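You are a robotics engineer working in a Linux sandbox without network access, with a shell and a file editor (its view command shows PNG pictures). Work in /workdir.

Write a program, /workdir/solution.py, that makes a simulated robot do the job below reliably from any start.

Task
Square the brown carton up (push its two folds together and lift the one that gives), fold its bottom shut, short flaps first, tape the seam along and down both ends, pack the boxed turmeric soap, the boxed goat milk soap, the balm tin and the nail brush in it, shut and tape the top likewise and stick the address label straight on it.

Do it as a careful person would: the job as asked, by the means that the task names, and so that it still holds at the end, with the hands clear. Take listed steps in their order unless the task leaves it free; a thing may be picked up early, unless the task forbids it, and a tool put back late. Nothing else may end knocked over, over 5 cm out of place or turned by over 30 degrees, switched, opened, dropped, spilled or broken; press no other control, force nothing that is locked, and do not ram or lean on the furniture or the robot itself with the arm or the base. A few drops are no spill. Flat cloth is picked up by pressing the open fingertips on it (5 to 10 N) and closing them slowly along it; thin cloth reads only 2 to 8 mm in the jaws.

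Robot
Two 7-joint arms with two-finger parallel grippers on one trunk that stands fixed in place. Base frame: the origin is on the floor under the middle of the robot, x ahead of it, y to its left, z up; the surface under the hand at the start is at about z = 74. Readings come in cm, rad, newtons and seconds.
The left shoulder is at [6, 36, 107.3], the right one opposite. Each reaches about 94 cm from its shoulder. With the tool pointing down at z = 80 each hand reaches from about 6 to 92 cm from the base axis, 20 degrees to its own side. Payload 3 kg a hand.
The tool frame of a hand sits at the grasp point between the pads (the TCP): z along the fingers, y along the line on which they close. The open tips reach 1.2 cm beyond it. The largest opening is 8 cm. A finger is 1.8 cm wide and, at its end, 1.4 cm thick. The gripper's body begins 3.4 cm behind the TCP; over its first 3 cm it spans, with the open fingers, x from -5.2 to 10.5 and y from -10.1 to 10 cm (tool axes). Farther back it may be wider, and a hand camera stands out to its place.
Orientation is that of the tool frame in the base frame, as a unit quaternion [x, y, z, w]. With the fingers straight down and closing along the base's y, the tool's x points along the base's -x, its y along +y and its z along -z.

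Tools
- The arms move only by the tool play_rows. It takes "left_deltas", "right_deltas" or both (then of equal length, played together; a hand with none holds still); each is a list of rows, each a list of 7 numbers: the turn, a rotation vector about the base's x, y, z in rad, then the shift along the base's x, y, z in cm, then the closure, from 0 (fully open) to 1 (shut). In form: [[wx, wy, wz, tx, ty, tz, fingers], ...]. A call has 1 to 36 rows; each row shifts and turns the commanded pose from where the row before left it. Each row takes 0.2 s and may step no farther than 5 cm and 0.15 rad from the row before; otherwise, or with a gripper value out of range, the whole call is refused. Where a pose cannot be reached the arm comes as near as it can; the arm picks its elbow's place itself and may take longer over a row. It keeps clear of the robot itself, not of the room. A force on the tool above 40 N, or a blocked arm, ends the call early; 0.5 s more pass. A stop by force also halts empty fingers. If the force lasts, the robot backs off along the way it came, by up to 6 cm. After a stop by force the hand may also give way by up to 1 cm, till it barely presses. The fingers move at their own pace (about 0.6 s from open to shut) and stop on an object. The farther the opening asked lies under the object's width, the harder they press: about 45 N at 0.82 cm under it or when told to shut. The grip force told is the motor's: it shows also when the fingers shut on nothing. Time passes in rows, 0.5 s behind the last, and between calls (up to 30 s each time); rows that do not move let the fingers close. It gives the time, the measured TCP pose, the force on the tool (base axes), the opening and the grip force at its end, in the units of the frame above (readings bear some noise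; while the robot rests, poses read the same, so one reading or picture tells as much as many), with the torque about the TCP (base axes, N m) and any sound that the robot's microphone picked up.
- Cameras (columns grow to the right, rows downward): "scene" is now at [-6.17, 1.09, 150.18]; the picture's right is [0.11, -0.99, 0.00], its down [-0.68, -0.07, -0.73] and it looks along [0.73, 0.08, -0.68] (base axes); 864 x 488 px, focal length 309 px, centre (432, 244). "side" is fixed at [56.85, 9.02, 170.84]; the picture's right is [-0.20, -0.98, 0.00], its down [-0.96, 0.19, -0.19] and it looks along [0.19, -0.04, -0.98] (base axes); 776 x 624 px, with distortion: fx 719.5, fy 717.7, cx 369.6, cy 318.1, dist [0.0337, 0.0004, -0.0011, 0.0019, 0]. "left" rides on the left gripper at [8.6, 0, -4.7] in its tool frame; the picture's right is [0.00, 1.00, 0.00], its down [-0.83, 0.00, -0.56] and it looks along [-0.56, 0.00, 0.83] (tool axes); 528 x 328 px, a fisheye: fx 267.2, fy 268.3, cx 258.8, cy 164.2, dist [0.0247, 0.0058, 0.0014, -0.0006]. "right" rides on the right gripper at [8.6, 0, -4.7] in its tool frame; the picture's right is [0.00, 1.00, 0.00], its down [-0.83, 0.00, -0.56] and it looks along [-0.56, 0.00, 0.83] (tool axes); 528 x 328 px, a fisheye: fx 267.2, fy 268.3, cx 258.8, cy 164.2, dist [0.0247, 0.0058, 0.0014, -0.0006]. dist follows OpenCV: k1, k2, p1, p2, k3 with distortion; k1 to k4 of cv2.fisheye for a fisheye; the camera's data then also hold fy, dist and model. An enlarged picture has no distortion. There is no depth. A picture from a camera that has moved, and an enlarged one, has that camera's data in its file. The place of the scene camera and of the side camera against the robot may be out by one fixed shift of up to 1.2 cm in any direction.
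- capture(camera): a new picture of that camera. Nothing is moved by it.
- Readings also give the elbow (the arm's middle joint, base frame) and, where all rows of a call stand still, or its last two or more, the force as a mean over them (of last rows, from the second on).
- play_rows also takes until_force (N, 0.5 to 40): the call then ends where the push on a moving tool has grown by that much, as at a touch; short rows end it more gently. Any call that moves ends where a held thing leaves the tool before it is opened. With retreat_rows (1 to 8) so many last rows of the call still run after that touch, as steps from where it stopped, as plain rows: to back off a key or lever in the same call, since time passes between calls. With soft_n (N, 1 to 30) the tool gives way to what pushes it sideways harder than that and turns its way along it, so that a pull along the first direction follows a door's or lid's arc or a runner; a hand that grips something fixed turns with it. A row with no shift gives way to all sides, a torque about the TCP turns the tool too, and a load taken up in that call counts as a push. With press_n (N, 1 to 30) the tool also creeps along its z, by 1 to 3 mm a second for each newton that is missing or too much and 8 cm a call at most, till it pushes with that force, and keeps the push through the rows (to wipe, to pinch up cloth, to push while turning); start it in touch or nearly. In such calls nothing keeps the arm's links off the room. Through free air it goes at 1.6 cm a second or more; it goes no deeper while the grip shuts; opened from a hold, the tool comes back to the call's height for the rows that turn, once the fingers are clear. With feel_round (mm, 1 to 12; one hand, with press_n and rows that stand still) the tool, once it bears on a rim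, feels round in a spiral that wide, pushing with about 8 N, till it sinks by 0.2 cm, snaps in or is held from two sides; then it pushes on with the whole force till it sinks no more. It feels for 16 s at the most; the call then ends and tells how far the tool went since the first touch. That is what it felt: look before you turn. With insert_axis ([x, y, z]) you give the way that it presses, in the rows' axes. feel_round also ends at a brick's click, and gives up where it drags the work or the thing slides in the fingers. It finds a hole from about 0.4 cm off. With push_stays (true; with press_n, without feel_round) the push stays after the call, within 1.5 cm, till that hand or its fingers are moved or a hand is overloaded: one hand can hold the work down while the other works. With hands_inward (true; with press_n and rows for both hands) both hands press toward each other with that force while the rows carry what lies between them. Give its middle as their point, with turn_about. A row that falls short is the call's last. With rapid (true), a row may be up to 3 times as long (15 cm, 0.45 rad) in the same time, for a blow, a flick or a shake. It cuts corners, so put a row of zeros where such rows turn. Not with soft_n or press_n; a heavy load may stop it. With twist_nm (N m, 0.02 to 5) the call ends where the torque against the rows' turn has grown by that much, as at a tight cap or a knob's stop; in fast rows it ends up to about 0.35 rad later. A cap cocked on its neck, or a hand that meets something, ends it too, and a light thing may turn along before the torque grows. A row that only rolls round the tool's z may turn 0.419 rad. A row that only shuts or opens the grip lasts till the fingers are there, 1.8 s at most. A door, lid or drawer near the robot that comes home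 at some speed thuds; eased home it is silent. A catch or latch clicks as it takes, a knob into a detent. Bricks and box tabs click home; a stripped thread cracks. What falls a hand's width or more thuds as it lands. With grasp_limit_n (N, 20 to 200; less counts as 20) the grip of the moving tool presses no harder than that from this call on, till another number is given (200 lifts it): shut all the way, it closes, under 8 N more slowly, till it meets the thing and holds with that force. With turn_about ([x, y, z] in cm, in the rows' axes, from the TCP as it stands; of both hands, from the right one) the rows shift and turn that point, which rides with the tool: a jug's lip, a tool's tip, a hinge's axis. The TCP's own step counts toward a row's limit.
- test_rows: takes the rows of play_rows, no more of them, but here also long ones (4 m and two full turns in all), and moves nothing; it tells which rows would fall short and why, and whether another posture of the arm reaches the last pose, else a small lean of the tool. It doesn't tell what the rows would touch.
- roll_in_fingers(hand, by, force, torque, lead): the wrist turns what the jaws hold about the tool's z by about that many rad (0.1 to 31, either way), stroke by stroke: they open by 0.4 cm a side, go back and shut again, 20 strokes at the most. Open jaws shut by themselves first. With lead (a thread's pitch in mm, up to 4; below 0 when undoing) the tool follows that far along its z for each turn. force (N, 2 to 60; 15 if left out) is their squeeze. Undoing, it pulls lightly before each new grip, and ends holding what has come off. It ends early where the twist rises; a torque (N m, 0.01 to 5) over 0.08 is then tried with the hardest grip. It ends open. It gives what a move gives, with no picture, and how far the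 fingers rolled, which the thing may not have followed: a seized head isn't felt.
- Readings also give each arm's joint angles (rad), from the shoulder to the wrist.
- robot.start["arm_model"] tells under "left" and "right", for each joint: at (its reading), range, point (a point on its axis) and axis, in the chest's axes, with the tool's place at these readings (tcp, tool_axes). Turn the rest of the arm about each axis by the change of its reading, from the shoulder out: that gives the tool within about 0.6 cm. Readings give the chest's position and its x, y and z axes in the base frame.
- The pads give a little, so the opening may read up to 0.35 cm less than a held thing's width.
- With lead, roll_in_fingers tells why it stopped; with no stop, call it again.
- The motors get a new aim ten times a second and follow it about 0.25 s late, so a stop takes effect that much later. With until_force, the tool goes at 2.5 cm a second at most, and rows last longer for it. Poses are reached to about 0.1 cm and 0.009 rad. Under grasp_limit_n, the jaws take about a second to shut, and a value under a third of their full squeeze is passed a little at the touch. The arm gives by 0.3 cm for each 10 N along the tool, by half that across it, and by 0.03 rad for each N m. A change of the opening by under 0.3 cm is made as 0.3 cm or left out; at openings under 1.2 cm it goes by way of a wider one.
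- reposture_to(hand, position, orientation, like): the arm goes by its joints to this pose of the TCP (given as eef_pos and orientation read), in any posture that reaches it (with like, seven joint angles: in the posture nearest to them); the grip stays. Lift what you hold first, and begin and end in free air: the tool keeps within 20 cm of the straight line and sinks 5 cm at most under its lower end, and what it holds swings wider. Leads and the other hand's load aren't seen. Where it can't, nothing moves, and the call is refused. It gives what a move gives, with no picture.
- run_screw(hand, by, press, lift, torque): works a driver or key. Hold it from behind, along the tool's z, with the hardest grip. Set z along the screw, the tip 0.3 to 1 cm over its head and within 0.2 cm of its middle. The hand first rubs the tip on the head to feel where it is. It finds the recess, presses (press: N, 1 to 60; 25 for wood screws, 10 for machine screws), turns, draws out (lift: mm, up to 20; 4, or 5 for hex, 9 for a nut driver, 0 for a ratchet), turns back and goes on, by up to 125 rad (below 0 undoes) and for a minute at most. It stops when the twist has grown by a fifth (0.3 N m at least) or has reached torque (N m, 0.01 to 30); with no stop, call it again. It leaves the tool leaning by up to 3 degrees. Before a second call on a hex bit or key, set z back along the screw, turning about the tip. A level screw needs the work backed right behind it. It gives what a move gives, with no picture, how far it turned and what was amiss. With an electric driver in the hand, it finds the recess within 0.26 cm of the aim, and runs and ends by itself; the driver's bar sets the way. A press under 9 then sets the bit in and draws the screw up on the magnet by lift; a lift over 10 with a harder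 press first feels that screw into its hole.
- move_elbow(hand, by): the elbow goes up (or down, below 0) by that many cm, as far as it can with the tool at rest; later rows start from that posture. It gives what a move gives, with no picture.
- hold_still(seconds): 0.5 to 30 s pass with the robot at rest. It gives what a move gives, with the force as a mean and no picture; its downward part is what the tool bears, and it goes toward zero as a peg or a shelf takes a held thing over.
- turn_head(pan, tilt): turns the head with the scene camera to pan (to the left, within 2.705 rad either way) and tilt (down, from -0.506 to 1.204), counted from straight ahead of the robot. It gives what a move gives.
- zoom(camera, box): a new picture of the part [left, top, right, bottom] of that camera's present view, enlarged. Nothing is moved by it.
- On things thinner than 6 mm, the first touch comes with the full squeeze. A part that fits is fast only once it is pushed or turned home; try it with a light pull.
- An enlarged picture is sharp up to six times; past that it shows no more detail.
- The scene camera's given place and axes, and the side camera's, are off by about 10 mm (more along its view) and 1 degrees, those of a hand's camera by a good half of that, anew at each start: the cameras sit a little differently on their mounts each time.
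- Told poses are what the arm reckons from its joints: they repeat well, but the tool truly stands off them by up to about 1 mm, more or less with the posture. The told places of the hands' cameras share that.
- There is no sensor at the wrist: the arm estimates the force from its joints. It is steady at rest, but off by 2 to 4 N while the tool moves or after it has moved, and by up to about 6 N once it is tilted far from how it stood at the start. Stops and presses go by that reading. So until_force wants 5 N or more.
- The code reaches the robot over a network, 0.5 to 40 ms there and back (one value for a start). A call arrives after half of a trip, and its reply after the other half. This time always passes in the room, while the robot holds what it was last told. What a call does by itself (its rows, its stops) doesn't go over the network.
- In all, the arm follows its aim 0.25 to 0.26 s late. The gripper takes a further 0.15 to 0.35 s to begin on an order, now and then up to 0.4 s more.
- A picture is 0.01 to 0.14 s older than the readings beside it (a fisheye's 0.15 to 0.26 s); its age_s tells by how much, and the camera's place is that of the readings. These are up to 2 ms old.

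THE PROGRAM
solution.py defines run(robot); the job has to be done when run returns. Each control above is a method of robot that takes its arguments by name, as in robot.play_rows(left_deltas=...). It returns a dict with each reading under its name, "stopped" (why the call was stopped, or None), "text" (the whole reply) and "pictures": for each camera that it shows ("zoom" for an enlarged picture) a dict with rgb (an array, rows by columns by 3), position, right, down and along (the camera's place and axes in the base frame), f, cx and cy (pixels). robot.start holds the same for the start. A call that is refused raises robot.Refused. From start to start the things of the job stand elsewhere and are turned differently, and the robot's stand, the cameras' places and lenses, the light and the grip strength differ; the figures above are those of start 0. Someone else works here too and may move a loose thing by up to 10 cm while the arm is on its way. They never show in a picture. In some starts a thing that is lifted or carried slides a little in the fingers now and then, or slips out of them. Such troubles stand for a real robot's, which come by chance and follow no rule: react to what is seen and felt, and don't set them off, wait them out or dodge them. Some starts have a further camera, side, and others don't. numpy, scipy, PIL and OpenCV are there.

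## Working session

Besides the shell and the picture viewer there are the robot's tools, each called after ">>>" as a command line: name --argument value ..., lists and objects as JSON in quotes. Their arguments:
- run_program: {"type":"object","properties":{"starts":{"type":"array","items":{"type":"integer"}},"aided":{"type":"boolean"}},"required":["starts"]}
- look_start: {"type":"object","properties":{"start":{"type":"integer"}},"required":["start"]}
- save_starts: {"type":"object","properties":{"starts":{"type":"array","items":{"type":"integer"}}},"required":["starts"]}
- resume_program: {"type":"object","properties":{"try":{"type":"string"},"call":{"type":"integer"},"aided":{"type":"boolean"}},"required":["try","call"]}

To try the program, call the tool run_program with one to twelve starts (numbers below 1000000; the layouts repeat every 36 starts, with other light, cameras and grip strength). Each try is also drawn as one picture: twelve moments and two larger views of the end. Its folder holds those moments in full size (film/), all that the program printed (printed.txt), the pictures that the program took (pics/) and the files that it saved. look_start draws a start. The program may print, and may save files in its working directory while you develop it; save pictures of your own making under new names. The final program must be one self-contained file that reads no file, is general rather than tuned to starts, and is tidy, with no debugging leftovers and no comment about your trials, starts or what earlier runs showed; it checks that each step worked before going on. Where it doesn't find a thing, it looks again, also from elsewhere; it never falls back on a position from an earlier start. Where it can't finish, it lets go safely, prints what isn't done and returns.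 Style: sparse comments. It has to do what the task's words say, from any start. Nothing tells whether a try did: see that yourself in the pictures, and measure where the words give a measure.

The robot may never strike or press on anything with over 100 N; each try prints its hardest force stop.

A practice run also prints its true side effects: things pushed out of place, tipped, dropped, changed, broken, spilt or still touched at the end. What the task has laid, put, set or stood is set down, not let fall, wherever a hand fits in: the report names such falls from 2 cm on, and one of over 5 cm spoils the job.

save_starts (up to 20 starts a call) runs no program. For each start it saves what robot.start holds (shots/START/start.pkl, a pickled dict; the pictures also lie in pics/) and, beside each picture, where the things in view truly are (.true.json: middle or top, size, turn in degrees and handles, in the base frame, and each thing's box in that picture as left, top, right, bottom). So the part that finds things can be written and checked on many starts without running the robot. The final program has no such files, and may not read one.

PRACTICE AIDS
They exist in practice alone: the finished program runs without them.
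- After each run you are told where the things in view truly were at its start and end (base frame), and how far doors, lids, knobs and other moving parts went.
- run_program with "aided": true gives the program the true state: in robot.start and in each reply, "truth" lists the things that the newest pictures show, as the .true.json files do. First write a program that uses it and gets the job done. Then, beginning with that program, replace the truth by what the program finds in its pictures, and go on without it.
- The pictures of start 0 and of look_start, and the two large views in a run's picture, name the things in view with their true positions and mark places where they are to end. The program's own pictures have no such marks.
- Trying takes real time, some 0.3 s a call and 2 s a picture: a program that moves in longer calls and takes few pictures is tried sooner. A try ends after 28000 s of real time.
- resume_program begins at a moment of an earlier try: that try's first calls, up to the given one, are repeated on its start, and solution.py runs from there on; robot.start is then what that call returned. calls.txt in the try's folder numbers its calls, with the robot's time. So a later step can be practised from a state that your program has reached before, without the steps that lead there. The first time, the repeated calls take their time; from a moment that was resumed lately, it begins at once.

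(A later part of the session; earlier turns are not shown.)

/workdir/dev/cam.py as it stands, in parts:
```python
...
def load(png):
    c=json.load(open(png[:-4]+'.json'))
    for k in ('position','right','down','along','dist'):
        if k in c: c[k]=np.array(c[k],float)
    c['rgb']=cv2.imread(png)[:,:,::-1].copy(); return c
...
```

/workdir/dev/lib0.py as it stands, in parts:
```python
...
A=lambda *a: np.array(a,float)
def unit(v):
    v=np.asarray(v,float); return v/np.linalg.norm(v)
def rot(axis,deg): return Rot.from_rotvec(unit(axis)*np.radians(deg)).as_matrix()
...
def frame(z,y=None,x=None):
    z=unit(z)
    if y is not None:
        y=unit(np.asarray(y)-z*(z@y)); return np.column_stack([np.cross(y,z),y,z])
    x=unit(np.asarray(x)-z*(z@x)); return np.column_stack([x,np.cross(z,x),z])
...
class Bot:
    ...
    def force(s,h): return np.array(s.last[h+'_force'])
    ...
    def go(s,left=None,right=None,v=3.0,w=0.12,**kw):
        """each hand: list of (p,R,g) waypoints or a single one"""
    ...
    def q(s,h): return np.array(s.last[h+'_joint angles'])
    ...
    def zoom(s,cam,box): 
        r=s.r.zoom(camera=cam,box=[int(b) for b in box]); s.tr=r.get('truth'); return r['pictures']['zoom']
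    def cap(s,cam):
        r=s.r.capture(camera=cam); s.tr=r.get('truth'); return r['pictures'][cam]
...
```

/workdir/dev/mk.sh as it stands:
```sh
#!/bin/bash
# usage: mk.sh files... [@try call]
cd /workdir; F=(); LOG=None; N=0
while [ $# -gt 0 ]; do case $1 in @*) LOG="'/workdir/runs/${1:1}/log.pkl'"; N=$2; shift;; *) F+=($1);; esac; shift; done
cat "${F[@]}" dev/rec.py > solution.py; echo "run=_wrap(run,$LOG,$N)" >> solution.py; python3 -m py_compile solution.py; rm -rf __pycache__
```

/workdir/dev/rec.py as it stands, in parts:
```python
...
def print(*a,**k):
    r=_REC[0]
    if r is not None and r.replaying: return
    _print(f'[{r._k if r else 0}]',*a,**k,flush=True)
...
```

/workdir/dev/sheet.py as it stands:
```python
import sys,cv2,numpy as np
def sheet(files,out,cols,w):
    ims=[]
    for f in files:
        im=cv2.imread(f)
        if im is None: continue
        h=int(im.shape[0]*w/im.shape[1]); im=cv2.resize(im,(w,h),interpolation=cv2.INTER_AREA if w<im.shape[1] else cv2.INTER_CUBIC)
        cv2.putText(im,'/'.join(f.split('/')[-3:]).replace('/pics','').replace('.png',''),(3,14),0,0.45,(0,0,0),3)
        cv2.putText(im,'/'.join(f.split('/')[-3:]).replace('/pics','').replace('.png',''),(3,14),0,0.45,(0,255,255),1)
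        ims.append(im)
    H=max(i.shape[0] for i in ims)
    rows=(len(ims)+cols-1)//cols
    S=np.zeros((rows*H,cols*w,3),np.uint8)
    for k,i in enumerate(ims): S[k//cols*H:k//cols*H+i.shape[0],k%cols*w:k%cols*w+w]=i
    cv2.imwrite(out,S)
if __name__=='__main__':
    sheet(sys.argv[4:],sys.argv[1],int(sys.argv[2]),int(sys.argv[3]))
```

View /workdir/dev/s.png

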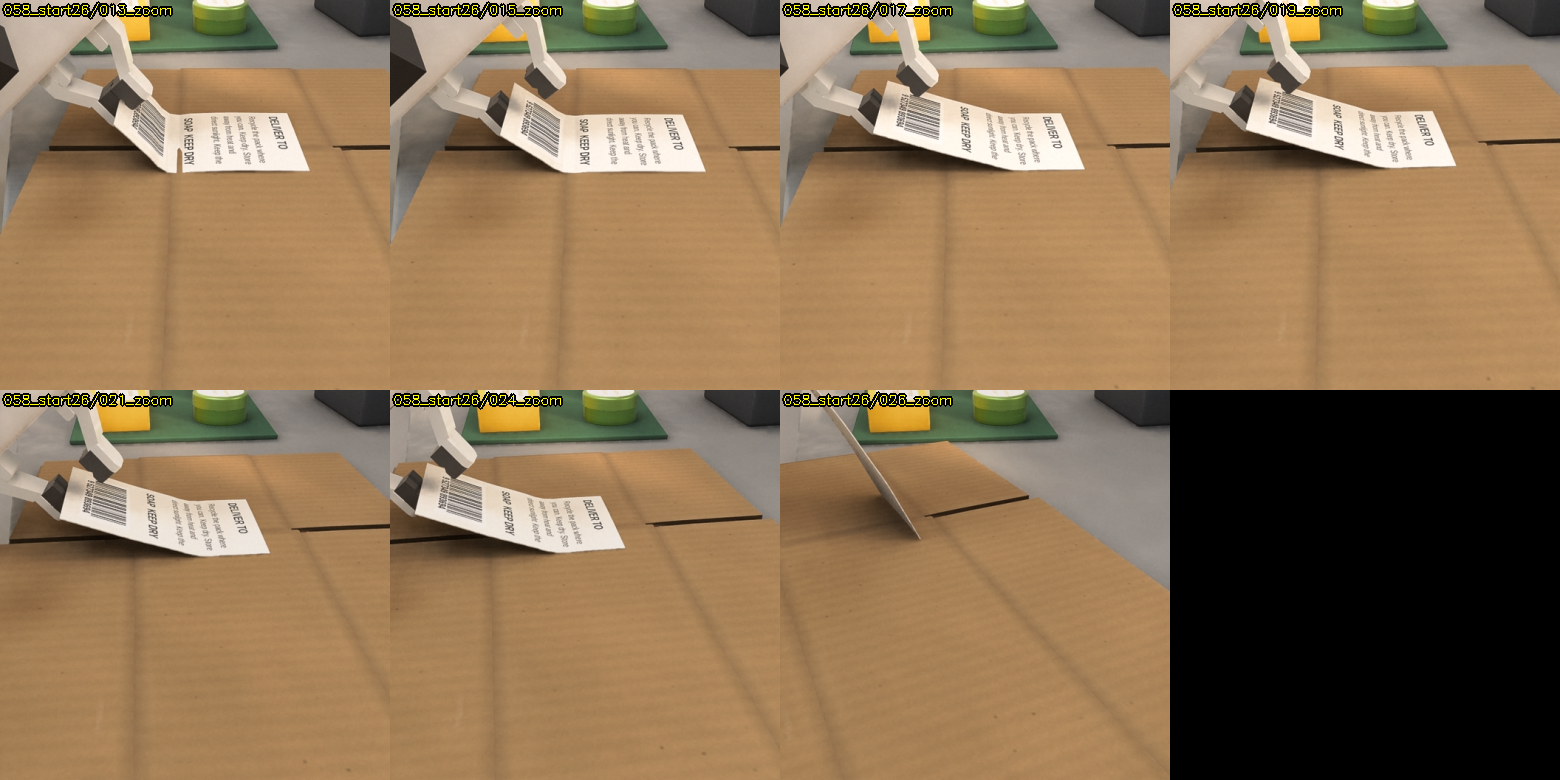

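```bash
cd /workdir; cat > dev/e.py <<'E'
def find(b,key,cams):
    for c in cams:
        b.cap(c); t=[t for t in b.tr if key in t['name']]
        if t: return t[0]
def run(robot):
    b=Bot(robot); t=[t for t in robot.start['truth'] if 'label' in t['name']][0]; c=A(*t['centre'])
    e=rot(Z,t['yaw']+90)@X; E=c-5.7*e; u=rot(Z,-13)@X; v=np.cross(Z,u); G=A(64.5,-5,0)
    T=lambda a,h,w=0:G+a*u+w*v+(75.1+h)*Z
    def hand(tip,e,phi,g):
        k=np.radians(phi); R=frame(e*np.cos(k)-Z*np.sin(k),x=-np.cross(Z,e)); return (tip-1.2*R[:,2],R,g)
    def see(tag):
        b.zoom('left',[170,100,350,280]); b.zoom('right',[170,100,350,280]); t=[t for t in b.tr if 'address' in t['name']]; t=t[0] if t else find(b,'address',('side','scene','left'))
        if t: d=A(*t['centre'])-G; print(tag,A(d@u,d@v,d[2]),t['yaw'],t['tilt'],t['foot_top_z'],b.force('left'),b.force('right'),b.last['left_width'])
    b.go(left=[(A(60,26,102),frame(-Z,x=-Y))],right=[(A(58,-30,100),frame(-Z,x=-Y)),(A(62,-26,100),frame(-Z,x=X))],w=.14)
    b.go(left=[hand(E-4*e+8*Z,e,48,.6),hand(E-2*e+.6*Z,e,48,.6)],w=.14)
    b.go(left=hand(E+1.3*e+1.1*Z,e,48,.6),v=.7); b.go(left=(None,None,1)); print(b.force('left'))
    b.go(left=[hand(E+d*e+h*Z,e,48,1) for d,h in ((1.6,1.8),(2.5,4),(3,7),(2,10),(-4,14))],v=.8)
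    b.go(left=hand(T(-1,14),u,40,1),v=2)
    b.go(left=[hand(T(a,h),u,phi,1) for a,h,phi in ((-1,8,45),(-1.5,6.5,45),(-3,4,47),(-3.6,2.05,47))],v=.6); see('laid')
    R=frame(unit(-Z+.5*v-.2*u),x=u)
    def press(a,h,w=0): return (T(a,h+.7,w)-1.2*R[:,2],R,1)
    b.go(right=[press(8,8,-8),press(4.2,3)],w=.14); print(b.q('right'))
    b.go(right=press(4.2,-.7),v=.5); see('pressed')
    p=b.p['left']; y=b.R['left'][:,1]; y=y*np.sign(y[2])
    b.go(left=[(p+.5*y,None,.87),(p+y,None,.75)],v=.3); see('open')
    for d in (1,2,3,5):
        b.go(left=(p+y-d*u+.1*d*Z,),v=.4); see(d)
    b.go(left=(p+y-8*u+8*Z+8*v,)); see('up')
    b.go(right=press(4.2,2),v=1); see('off')
    R=frame(-Z,x=u)
    for a in (0,-3.8):
        b.go(right=[press(a,2),press(a,.5)],v=1); b.go(right=press(a,-1.1),v=.5); see(a); b.go(right=press(a,2),v=1)
    b.go(right=press(0,10)); see('end')
E
dev/mk.sh dev/lib0.py dev/e.py
```

```text
(no output)
```

>>> run_program --starts '[26]' --aided true

```text
start 26: the program ran to its end; ended at 52 s after 47 calls; force stops 0; side effects: none; picture: runs/059_start26/film.png
truly, at the start (base frame, cm): brown carton middle [68.6, -0.9, 74.2], turned -103.0 degrees; boxed turmeric soap middle [62.9, 23.7, 75.8], turned -96.0 degrees; brown carton inside top [64.5, 0.1, 81.8], turned -103.0 degrees; boxed goat milk soap middle [64.6, 35.6, 75.8], turned -91.0 degrees; balm tin middle [72.7, 21.8, 75.8], turned -98.0 degrees; nail brush middle [74.8, 33.6, 75.9], turned -104.0 degrees; address label middle [88.2, 23.1, 81.5], turned -93.0 degrees; brown carton back bottom flap middle [56.7, -13.5, 75.1], turned to 0.0 degrees (shut 90.0, open 0.0); brown carton front bottom flap middle [60.2, 1.1, 74.2], turned to 0.0 degrees (shut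 90.0, open 0.0); brown carton right bottom flap middle [56.3, -17.0, 74.4], turned to -0.0 degrees (shut 90.0, open 0.0); brown carton left bottom flap middle [61.4, 4.4, 74.8], turned to 0.0 degrees (shut 90.0, open 0.0); brown carton back wall middle [65.1, -15.5, 75.1], turned to 178.0 degrees (shut 90.0, open 0.0); brown carton left wall middle [69.4, 2.5, 74.8], turned to 2.0 degrees (shut 90.0, open 0.0); brown carton back top flap middle [73.5, -17.5, 75.1], turned to 0.0 degrees (shut 90.0, open 0.0); goods mat middle [68.9, 28.9, 74.2], turned -98.0 degrees; brown carton front top flap middle [77.0, -2.9, 74.2], turned to 0.0 degrees (shut 90.0, open 0.0)
truly, at the end (base frame, cm): brown carton middle [68.7, -0.8, 74.2], turned -103.0 degrees; boxed turmeric soap middle [62.9, 23.7, 75.8], turned -96.0 degrees; brown carton inside top [64.6, 0.2, 81.8], turned -103.0 degrees; boxed goat milk soap middle [64.6, 35.6, 75.8], turned -91.0 degrees; balm tin middle [72.7, 21.8, 75.8], turned -98.0 degrees; nail brush middle [74.8, 33.6, 75.9], turned -104.0 degrees; address label middle [88.2, 23.1, 81.5], turned -93.0 degrees; brown carton left bottom flap middle [61.5, 4.5, 74.8], turned to 0.0 degrees (shut 90.0, open 0.0); brown carton front bottom flap middle [60.3, 1.2, 74.2], turned to 0.0 degrees (shut 90.0, open 0.0); brown carton left wall middle [69.5, 2.6, 74.8], turned to 2.0 degrees (shut 90.0, open 0.0); brown carton back wall middle [65.2, -15.4, 75.1], turned to 178.0 degrees (shut 90.0, open 0.0); brown carton back bottom flap middle [56.8, -13.4, 75.1], turned to 0.5 degrees (shut 90.0, open 0.0); brown carton front top flap middle [77.1, -2.8, 74.2], turned to 0.0 degrees (shut 90.0, open 0.0); brown carton left top flap middle [77.5, 0.7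, 74.8], turned to 0.0 degrees (shut 90.0, open 0.0); brown carton back top flap middle [73.6, -17.4, 75.1], turned to 0.0 degrees (shut 90.0, open 0.0); goods mat middle [68.9, 28.9, 74.2], turned -98.0 degrees
truly, parts that move: brown carton back bottom flap turns from 90 (shut) to 0 (open) degrees: 0 at the start, 0 to 0.5 on the way, 0.5 at the end; brown carton front bottom flap turns from 90 (shut) to 0 (open) degrees: 0 at the start, 0 to 0 on the way, 0 at the end; brown carton right bottom flap turns from 90 (shut) to 0 (open) degrees: -0 at the start, -0.1 to -0 on the way, -0.1 at the end; brown carton left bottom flap turns from 90 (shut) to 0 (open) degrees: 0 at the start, 0 to 0 on the way, 0 at the end; brown carton back wall turns from 90 (shut) to 0 (open) degrees: 178 at the start, 178 to 178 on the way, 178 at the end; brown carton left wall turns from 90 (shut) to 0 (open) degrees: 2 at the start, 2 to 2 on the way, 2 at the end; brown carton back top flap turns from 90 (shut) to 0 (open) degrees: 0 at the start, 0 to 0 on the way, 0 at the end; brown carton front top flap turns from 90 (shut) to 0 (open) degrees: 0 at the start, 0 to 0 on the way, 0 at the end
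[4] [-3.  -2.5 -2. ]
[9] laid [16.77 32.71 81.5 ] -93.0 0 [81.4, 81.6] [-1.2 -1.9 -2.6] [0.1 1.5 0. ] 0.0
[10] [ 0.22  0.8   0.17  1.66  0.59  0.69 -3.09]
[13] pressed [16.77 32.71 81.5 ] -93.0 0 [81.4, 81.6] [ 0.9 -2.1 -2.2] [-4.2  1.2 13.6] 0.0
[16] open [16.77 32.71 81.5 ] -93.0 0 [81.4, 81.6] [-1.2 -0.8 -2.4] [-3.6  1.5 13.2] 2.0
[19] 1 [16.77 32.71 81.5 ] -93.0 0 [81.4, 81.6] [-0.3 -0.7 -1.4] [-3.5  1.4 13.4] 2.0
[22] 2 [16.77 32.71 81.5 ] -93.0 0 [81.4, 81.6] [ 0.7 -0.7 -2.7] [-3.5  1.3 13.5] 2.0
[25] 3 [16.77 32.71 81.5 ] -93.0 0 [81.4, 81.6] [-0.4 -2.2 -1.7] [-3.   1.5 13.1] 2.0
[28] 5 [16.77 32.71 81.5 ] -93.0 0 [81.4, 81.6] [ 1.2 -3.1 -3. ] [-3.1  1.5 13.4] 2.0
[31] up [16.77 32.71 81.5 ] -93.0 0 [81.4, 81.6] [-0.1 -2.  -2.4] [-4.   1.3 13.9] 2.0
[34] off [16.77 32.71 81.5 ] -93.0 0 [81.4, 81.6] [-0.8 -1.6 -2.9] [-0.6  2.9 -1. ] 2.0
[38] 0 [16.77 32.71 81.5 ] -93.0 0 [81.4, 81.6] [-0.2  0.5 -2.1] [-5.7 -3.4 13.3] 2.0
[43] -3.8 [16.77 32.71 81.5 ] -93.0 0 [81.4, 81.6] [-2.  -1.3 -1.9] [-4.6 -1.4 11.8] 2.0
[47] end [16.77 32.71 81.5 ] -93.0 0 [81.4, 81.6] [-2.3  0.  -2.3] [-2.  -0.5 -0.1] 2.0
```

```bash
cd /workdir; python3 - <<'E'
s=open('dev/e.py').read()
a=s.index("    b.go(left=[hand(E-4*e+8*Z"); z=s.index("    b.go(left=hand(T(-1,14)")
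s=s[:a]+"""    b.go(left=[hand(E-4*e+8*Z,e,44,.6),hand(E-2*e+.2*Z,e,44,.6)],w=.14)
    b.go(left=hand(E+1.55*e+.2*Z,e,44,.6),v=.7); print(b.force('left'))
    b.go(left=[hand(E+1.55*e+.2*Z,e,44,.8)]*3+[hand(E+1.9*e+1.3*Z,e,44,.8)],v=.4); print(b.force('left'))
    b.go(left=hand(E+2*e+1.7*Z,e,44,1)); b.go(left=(None,None,1)); print(b.force('left'),b.last['left_width'])
    b.go(left=[hand(E+d*e+h*Z,e,44,1) for d,h in ((2.7,4),(3,7),(2,10),(-4,14))],v=.8); b.cap('left')
"""+s[z:]
open('dev/e.py','w').write(s)
E
dev/mk.sh dev/lib0.py dev/e.py
```

```text
(no output)
```

>>> run_program --starts '[26]' --aided true

```text
start 26: the program ran to its end; ended at 56 s after 50 calls; force stops 0; side effects: none; picture: runs/060_start26/film.png
truly, at the start (base frame, cm): brown carton middle [68.6, -0.9, 74.2], turned -103.0 degrees; boxed turmeric soap middle [62.9, 23.7, 75.8], turned -96.0 degrees; brown carton inside top [64.5, 0.1, 81.8], turned -103.0 degrees; boxed goat milk soap middle [64.6, 35.6, 75.8], turned -91.0 degrees; balm tin middle [72.7, 21.8, 75.8], turned -98.0 degrees; nail brush middle [74.8, 33.6, 75.9], turned -104.0 degrees; address label middle [88.2, 23.1, 81.5], turned -93.0 degrees; brown carton back bottom flap middle [56.7, -13.5, 75.1], turned to 0.0 degrees (shut 90.0, open 0.0); brown carton front bottom flap middle [60.2, 1.1, 74.2], turned to 0.0 degrees (shut 90.0, open 0.0); brown carton right bottom flap middle [56.3, -17.0, 74.4], turned to -0.0 degrees (shut 90.0, open 0.0); brown carton left bottom flap middle [61.4, 4.4, 74.8], turned to 0.0 degrees (shut 90.0, open 0.0); brown carton back wall middle [65.1, -15.5, 75.1], turned to 178.0 degrees (shut 90.0, open 0.0); brown carton left wall middle [69.4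, 2.5, 74.8], turned to 2.0 degrees (shut 90.0, open 0.0); brown carton back top flap middle [73.5, -17.5, 75.1], turned to 0.0 degrees (shut 90.0, open 0.0); goods mat middle [68.9, 28.9, 74.2], turned -98.0 degrees; brown carton front top flap middle [77.0, -2.9, 74.2], turned to 0.0 degrees (shut 90.0, open 0.0)
truly, at the end (base frame, cm): brown carton middle [68.6, -0.8, 74.2], turned -103.0 degrees; boxed turmeric soap middle [62.9, 23.7, 75.8], turned -96.0 degrees; brown carton inside top [64.5, 0.1, 81.8], turned -103.0 degrees; boxed goat milk soap middle [64.6, 35.6, 75.8], turned -91.0 degrees; balm tin middle [72.7, 21.8, 75.8], turned -98.0 degrees; nail brush middle [74.8, 33.6, 75.9], turned -104.0 degrees; address label middle [64.6, -4.9, 75.3], turned -103.0 degrees; brown carton left bottom flap middle [61.3, 4.5, 74.8], turned to 0.3 degrees (shut 90.0, open 0.0); brown carton front bottom flap middle [60.2, 1.1, 74.2], turned to 0.0 degrees (shut 90.0, open 0.0); brown carton left wall middle [69.4, 2.6, 74.8], turned to 2.0 degrees (shut 90.0, open 0.0); brown carton back wall middle [65.2, -15.4, 75.1], turned to 178.0 degrees (shut 90.0, open 0.0); brown carton back bottom flap middle [56.8, -13.5, 75.1], turned to 0.5 degrees (shut 90.0, open 0.0); brown carton front top flap middle [77.0, -2.8, 74.2], turned to 0.1 degrees (shut 90.0, open 0.0); brown carton left top flap middle [77.4, 0.7, 74.8], turned to 0.0 degrees (shut 90.0, open 0.0); brown carton back top flap middle [73.6, -17.4, 75.1], turned to 0.0 degrees (shut 90.0, open 0.0); goods mat middle [68.9, 28.9, 74.2], turned -98.0 degrees
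truly, parts that move: brown carton back bottom flap turns from 90 (shut) to 0 (open) degrees: 0 at the start, 0 to 0.6 on the way, 0.5 at the end; brown carton front bottom flap turns from 90 (shut) to 0 (open) degrees: 0 at the start, 0 to 0 on the way, 0 at the end; brown carton right bottom flap turns from 90 (shut) to 0 (open) degrees: -0 at the start, -0.2 to -0 on the way, -0.1 at the end; brown carton left bottom flap turns from 90 (shut) to 0 (open) degrees: 0 at the start, 0 to 0.4 on the way, 0.3 at the end; brown carton back wall turns from 90 (shut) to 0 (open) degrees: 178 at the start, 178 to 178 on the way, 178 at the end; brown carton left wall turns from 90 (shut) to 0 (open) degrees: 2 at the start, 2 to 2 on the way, 2 at the end; brown carton back top flap turns from 90 (shut) to 0 (open) degrees: 0 at the start, 0 to 0 on the way, 0 at the end; brown carton front top flap turns from 90 (shut) to 0 (open) degrees: 0 at the start, 0 to 0.1 on the way, 0.1 at the end
[3] [-2.3 -1.7 -1.8]
[4] [-1.2 -1.3 -3.2]
[6] [-1.  -2.5 -2.7] 0.03
[12] laid [ 0.51  0.02 76.8 ] -103.0 0 [75.2, 78.3] [-1.6 -0.7 -0.5] [-2.6  0.  -0.6] 0.03
[13] [ 0.25  0.8   0.14  1.66  0.62  0.7  -3.1 ]
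[16] pressed [ 0.51  0.02 76.7 ] -103.0 0 [75.2, 78.3] [ 1.9 -1.8 -4.2] [-9.9 -1.3 17.7] 0.03
[19] open [ 0.61  0.04 76.7 ] -103.0 0 [75.2, 78.2] [-2.7 -1.4 -2.8] [-6.2 -0.4 16.2] 2.05
[22] 1 [ 0.39  0.09 76.5 ] -103.0 0 [75.2, 77.8] [-0.4 -0.1 -2.4] [-5.6 -0.5 15.8] 2.05
[25] 2 [ 0.1   0.02 75.4 ] -103.0 0 [75.2, 75.5] [-0.4 -2.5 -3.1] [-5.3 -0.3 15.7] 2.05
[28] 3 [ 0.1   0.02 75.4 ] -103.0 0 [75.2, 75.5] [-0.3 -2.1 -3. ] [-5.2 -0.2 15.8] 2.05
[31] 5 [ 0.1   0.02 75.4 ] -103.0 0 [75.2, 75.5] [-1.1 -2.4 -2.5] [-5.1  0.2 16.5] 2.05
[34] up [ 0.1   0.02 75.4 ] -103.0 0 [75.2, 75.5] [ 0.  -1.  -3.4] [-4.2  0.7 15.7] 2.05
[37] off [ 0.1   0.02 75.3 ] -102.0 0 [75.2, 75.4] [-0.2 -1.6 -2.6] [-1.   1.  -0.8] 2.05
[41] 0 [ 0.07  0.12 75.3 ] -103.0 0 [75.2, 75.3] [-1.9  0.4 -2. ] [-5.4 -1.2 12.4] 2.05
[46] -3.8 [ 0.07  0.12 75.2 ] -103.0 0 [75.2, 75.3] [-2.  -0.5 -0.3] [-4.9 -4.1 14.4] 2.05
[50] end [ 0.07  0.12 75.3 ] -103.0 0 [75.2, 75.3] [ 0.1 -2.  -0.7] [-0.7  0.1  0.3] 2.05
```

```bash
cd /workdir; P=runs/060_start26/pics; Z=($(ls $P/*zoom.png)); python3 dev/sheet.py dev/s.png 4 390 $(ls $P/*left.png | sed -n 2p) ${Z[0]} ${Z[7]} ${Z[9]} ${Z[8]} ${Z[17]} ${Z[-1]}
```

```text
(no output)
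```

View /workdir/dev/s.png

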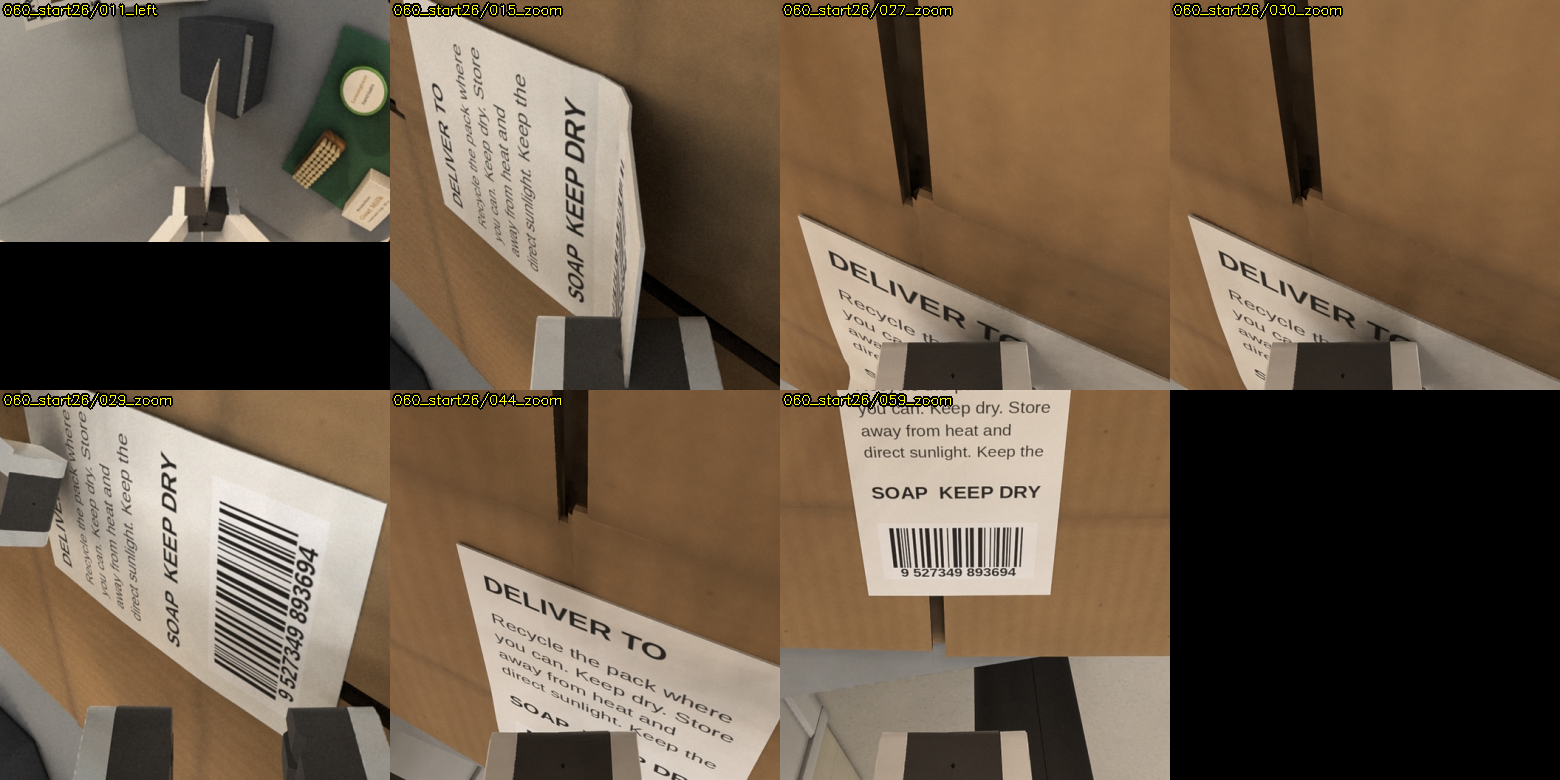

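```bash
cd /workdir; python3 - <<'E'
import json,glob,numpy as np,pickle,cv2
for s in range(36):
    T={}
    for f in glob.glob(f'shots/{s}/pics/*.true.json'):
        d=json.load(open(f)); d=d if isinstance(d,list) else d.get('things',d)
        for t in d: T[t['name']]=t
    st=pickle.load(open(f'shots/{s}/start.pkl','rb'))
    g=T.get('goods mat',{}); m=T.get('tape mat',{}); c=T.get('brown carton',{}); w=T.get('brown carton left wall',{})
    print(s,g.get('centre'),g.get('size'),g.get('yaw'),g.get('foot_top_z'),'|',m.get('centre'),m.get('size'),m.get('yaw'),'|',c.get('size'),w.get('now'),np.round(st['left_eef_pos']),np.round(st['right_eef_pos']),st['chest position'][2])
ims=[cv2.resize(cv2.imread(f'shots/{s}/pics/000_left.png'),(264,164),interpolation=cv2.INTER_AREA) for s in range(36)]
cv2.imwrite('dev/s.png',np.vstack([np.hstack(ims[i*6:i*6+6]) for i in range(6)]))
E
```

```text
0 [68.8, 28.6, 74.2] [24.0, 19.0, 0.5] -94.0 [74.0, 74.5] | None None None | None 2.0 [ 52.  29. 103.] [ 56. -13. 100.] 107.29
1 [66.8, 29.5, 74.2] [24.0, 19.0, 0.5] -88.0 [74.0, 74.5] | None None None | [22.0, 9.6, 0.4] 2.0 [ 51.  44. 107.] [ 55.  -4. 106.] 107.3
2 [66.7, 28.7, 74.2] [24.0, 19.0, 0.5] -90.0 [74.0, 74.5] | None None None | [22.0, 9.6, 0.4] 2.0 [48. 32. 98.] [ 41.  -5. 107.] 107.3
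3 [66.7, 28.7, 74.2] [24.0, 19.0, 0.5] -87.0 [74.0, 74.5] | [74.2, -37.3, 74.2] [19.0, 33.0, 0.5] -93.0 | [22.0, 9.6, 0.4] 2.0 [45. 33. 98.] [ 53. -15. 101.] 107.3
4 [68.1, 29.6, 74.2] [24.0, 19.0, 0.5] -89.0 [74.0, 74.5] | None None None | None 2.0 [ 45.  28. 102.] [ 48.  -8. 101.] 107.29
5 [69.2, 29.7, 74.2] [24.0, 19.0, 0.5] -88.0 [74.0, 74.5] | None None None | [22.0, 9.6, 0.4] 2.0 [ 53.  34. 106.] [ 58. -16. 103.] 107.31
6 [66.8, 30.6, 74.2] [24.0, 19.0, 0.5] -93.0 [74.0, 74.5] | None None None | [22.0, 9.6, 0.4] 2.0 [46. 28. 98.] [ 41.  -4. 106.] 107.28
7 [67.8, 30.2, 74.2] [24.0, 19.0, 0.5] -93.0 [74.0, 74.5] | None None None | [22.0, 9.6, 0.4] 2.0 [ 47.  36. 102.] [ 54. -12. 100.] 107.31
8 None None None None | [74.7, -32.8, 74.2] [19.0, 33.0, 0.5] -95.0 | [22.0, 9.6, 0.4] 2.0 [ 54.  38. 108.] [ 61. -16.  98.] 107.29
9 [67.2, 28.5, 74.2] [24.0, 19.0, 0.5] -86.0 [74.0, 74.5] | None None None | [22.0, 9.6, 0.4] 2.0 [ 46.  35. 102.] [ 48.  -5. 101.] 107.31
10 [68.2, 30.6, 74.2] [24.0, 19.0, 0.5] -101.0 [74.0, 74.5] | None None None | [22.0, 9.6, 0.4] 2.0 [ 59.  36. 102.] [ 48.  -7. 104.] 107.3
11 [65.4, 30.0, 74.2] [24.0, 19.0, 0.5] -85.0 [74.0, 74.5] | None None None | [22.0, 9.6, 0.4] 2.0 [ 48.  34. 103.] [ 41.  -5. 106.] 107.31
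12 [68.1, 28.5, 74.2] [24.0, 19.0, 0.5] -93.0 [74.0, 74.5] | None None None | [22.0, 9.6, 0.4] 2.0 [ 53.  40. 104.] [ 48.  -7. 104.] 107.29
13 [64.9, 27.8, 74.2] [24.0, 19.0, 0.5] -89.0 [74.0, 74.5] | None None None | [22.0, 9.6, 0.4] 2.0 [52. 41. 99.] [ 60. -15. 104.] 107.31
14 [67.4, 29.6, 74.2] [24.0, 19.0, 0.5] -93.0 [74.0, 74.5] | None None None | [22.0, 9.6, 0.4] 2.0 [48. 34. 98.] [ 41.  -5. 107.] 107.3
15 [69.1, 27.7, 74.2] [24.0, 19.0, 0.5] -90.0 [74.0, 74.5] | None None None | [22.0, 9.6, 0.4] 2.0 [ 53.  40. 106.] [ 59. -12. 103.] 107.3
16 [66.3, 29.4, 74.2] [24.0, 19.0, 0.5] -91.0 [74.0, 74.5] | None None None | [22.0, 9.6, 0.4] 2.0 [ 53.  45. 104.] [ 48.  -4. 101.] 107.28
17 None None None None | None None None | [22.0, 9.6, 0.4] 2.0 [ 50.  38. 106.] [ 66. -15. 103.] 107.33
18 None None None None | None None None | [22.0, 9.6, 0.4] 2.0 [ 47.  38. 101.] [ 68. -14.  98.] 107.28
19 [69.4, 28.5, 74.2] [24.0, 19.0, 0.5] -83.0 [74.0, 74.5] | None None None | [22.0, 9.6, 0.4] 2.0 [49. 37. 98.] [ 57. -15. 105.] 107.32
20 [68.5, 30.3, 74.2] [24.0, 19.0, 0.5] -98.0 [74.0, 74.5] | None None None | [22.0, 9.6, 0.4] 2.0 [ 47.  31. 105.] [ 48.  -8. 103.] 107.29
21 [67.9, 29.7, 74.2] [24.0, 19.0, 0.5] -85.0 [74.0, 74.5] | None None None | [22.0, 9.6, 0.4] 2.0 [ 55.  35. 102.] [ 68. -17. 102.] 107.3
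22 [65.8, 30.0, 74.2] [24.0, 19.0, 0.5] -92.0 [74.0, 74.5] | None None None | [22.0, 9.6, 0.4] 2.0 [47. 30. 99.] [48. -7. 99.] 107.32
23 [69.5, 29.5, 74.2] [24.0, 19.0, 0.5] -88.0 [74.0, 74.5] | None None None | [22.0, 9.6, 0.4] 2.0 [57. 40. 99.] [ 52. -13. 100.] 107.31
24 [67.0, 29.5, 74.2] [24.0, 19.0, 0.5] -93.0 [74.0, 74.5] | [73.0, -35.4, 74.2] [19.0, 33.0, 0.5] -102.0 | [22.0, 9.6, 0.4] 2.0 [ 50.  32. 100.] [ 63. -16. 103.] 107.31
25 [68.8, 29.3, 74.2] [24.0, 19.0, 0.5] -80.0 [74.0, 74.5] | [74.0, -34.3, 74.2] [19.0, 33.0, 0.5] -91.0 | [22.0, 9.6, 0.4] 2.0 [ 52.  34. 107.] [ 62. -17. 104.] 107.29
26 [68.9, 28.9, 74.2] [24.0, 19.0, 0.5] -98.0 [74.0, 74.5] | None None None | [22.0, 9.6, 0.4] 2.0 [ 53.  44. 105.] [ 48.  -5. 100.] 107.3
27 [67.2, 29.9, 74.2] [24.0, 19.0, 0.5] -96.0 [74.0, 74.5] | None None None | [22.0, 9.6, 0.4] 2.0 [ 51.  46. 108.] [ 56. -12. 107.] 107.3
28 [66.8, 30.3, 74.2] [24.0, 19.0, 0.5] -99.0 [74.0, 74.5] | None None None | [22.0, 9.6, 0.4] 2.0 [56. 39. 99.] [ 64. -13.  99.] 107.3
29 [68.1, 30.4, 74.2] [24.0, 19.0, 0.5] -105.0 [74.0, 74.5] | None None None | [22.0, 9.6, 0.4] 2.0 [ 51.  32. 103.] [ 54.  -3. 104.] 107.3
30 None None None None | [74.9, -36.1, 74.2] [19.0, 33.0, 0.5] -77.0 | None 2.0 [ 43.  29. 108.] [ 67. -18. 101.] 107.3
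31 [68.8, 30.3, 74.2] [24.0, 19.0, 0.5] -93.0 [74.0, 74.5] | None None None | [22.0, 9.6, 0.4] 2.0 [ 51.  36. 102.] [ 63. -11. 101.] 107.32
32 None None None None | None None None | [22.0, 9.6, 0.4] 2.0 [ 40.  32. 105.] [ 48.  -4. 101.] 107.29
33 [65.4, 27.9, 74.2] [24.0, 19.0, 0.5] -88.0 [74.0, 74.5] | None None None | [22.0, 9.6, 0.4] 2.0 [54. 38. 98.] [ 48.  -6. 103.] 107.3
34 [67.0, 29.0, 74.2] [24.0, 19.0, 0.5] -90.0 [74.0, 74.5] | None None None | [22.0, 9.6, 0.4] 2.0 [ 51.  32. 104.] [ 51. -10. 107.] 107.29
35 [67.0, 29.0, 74.2] [24.0, 19.0, 0.5] -90.0 [74.0, 74.5] | None None None | [22.0, 9.6, 0.4] 2.0 [ 47.  36. 101.] [ 62. -12. 104.] 107.3
```

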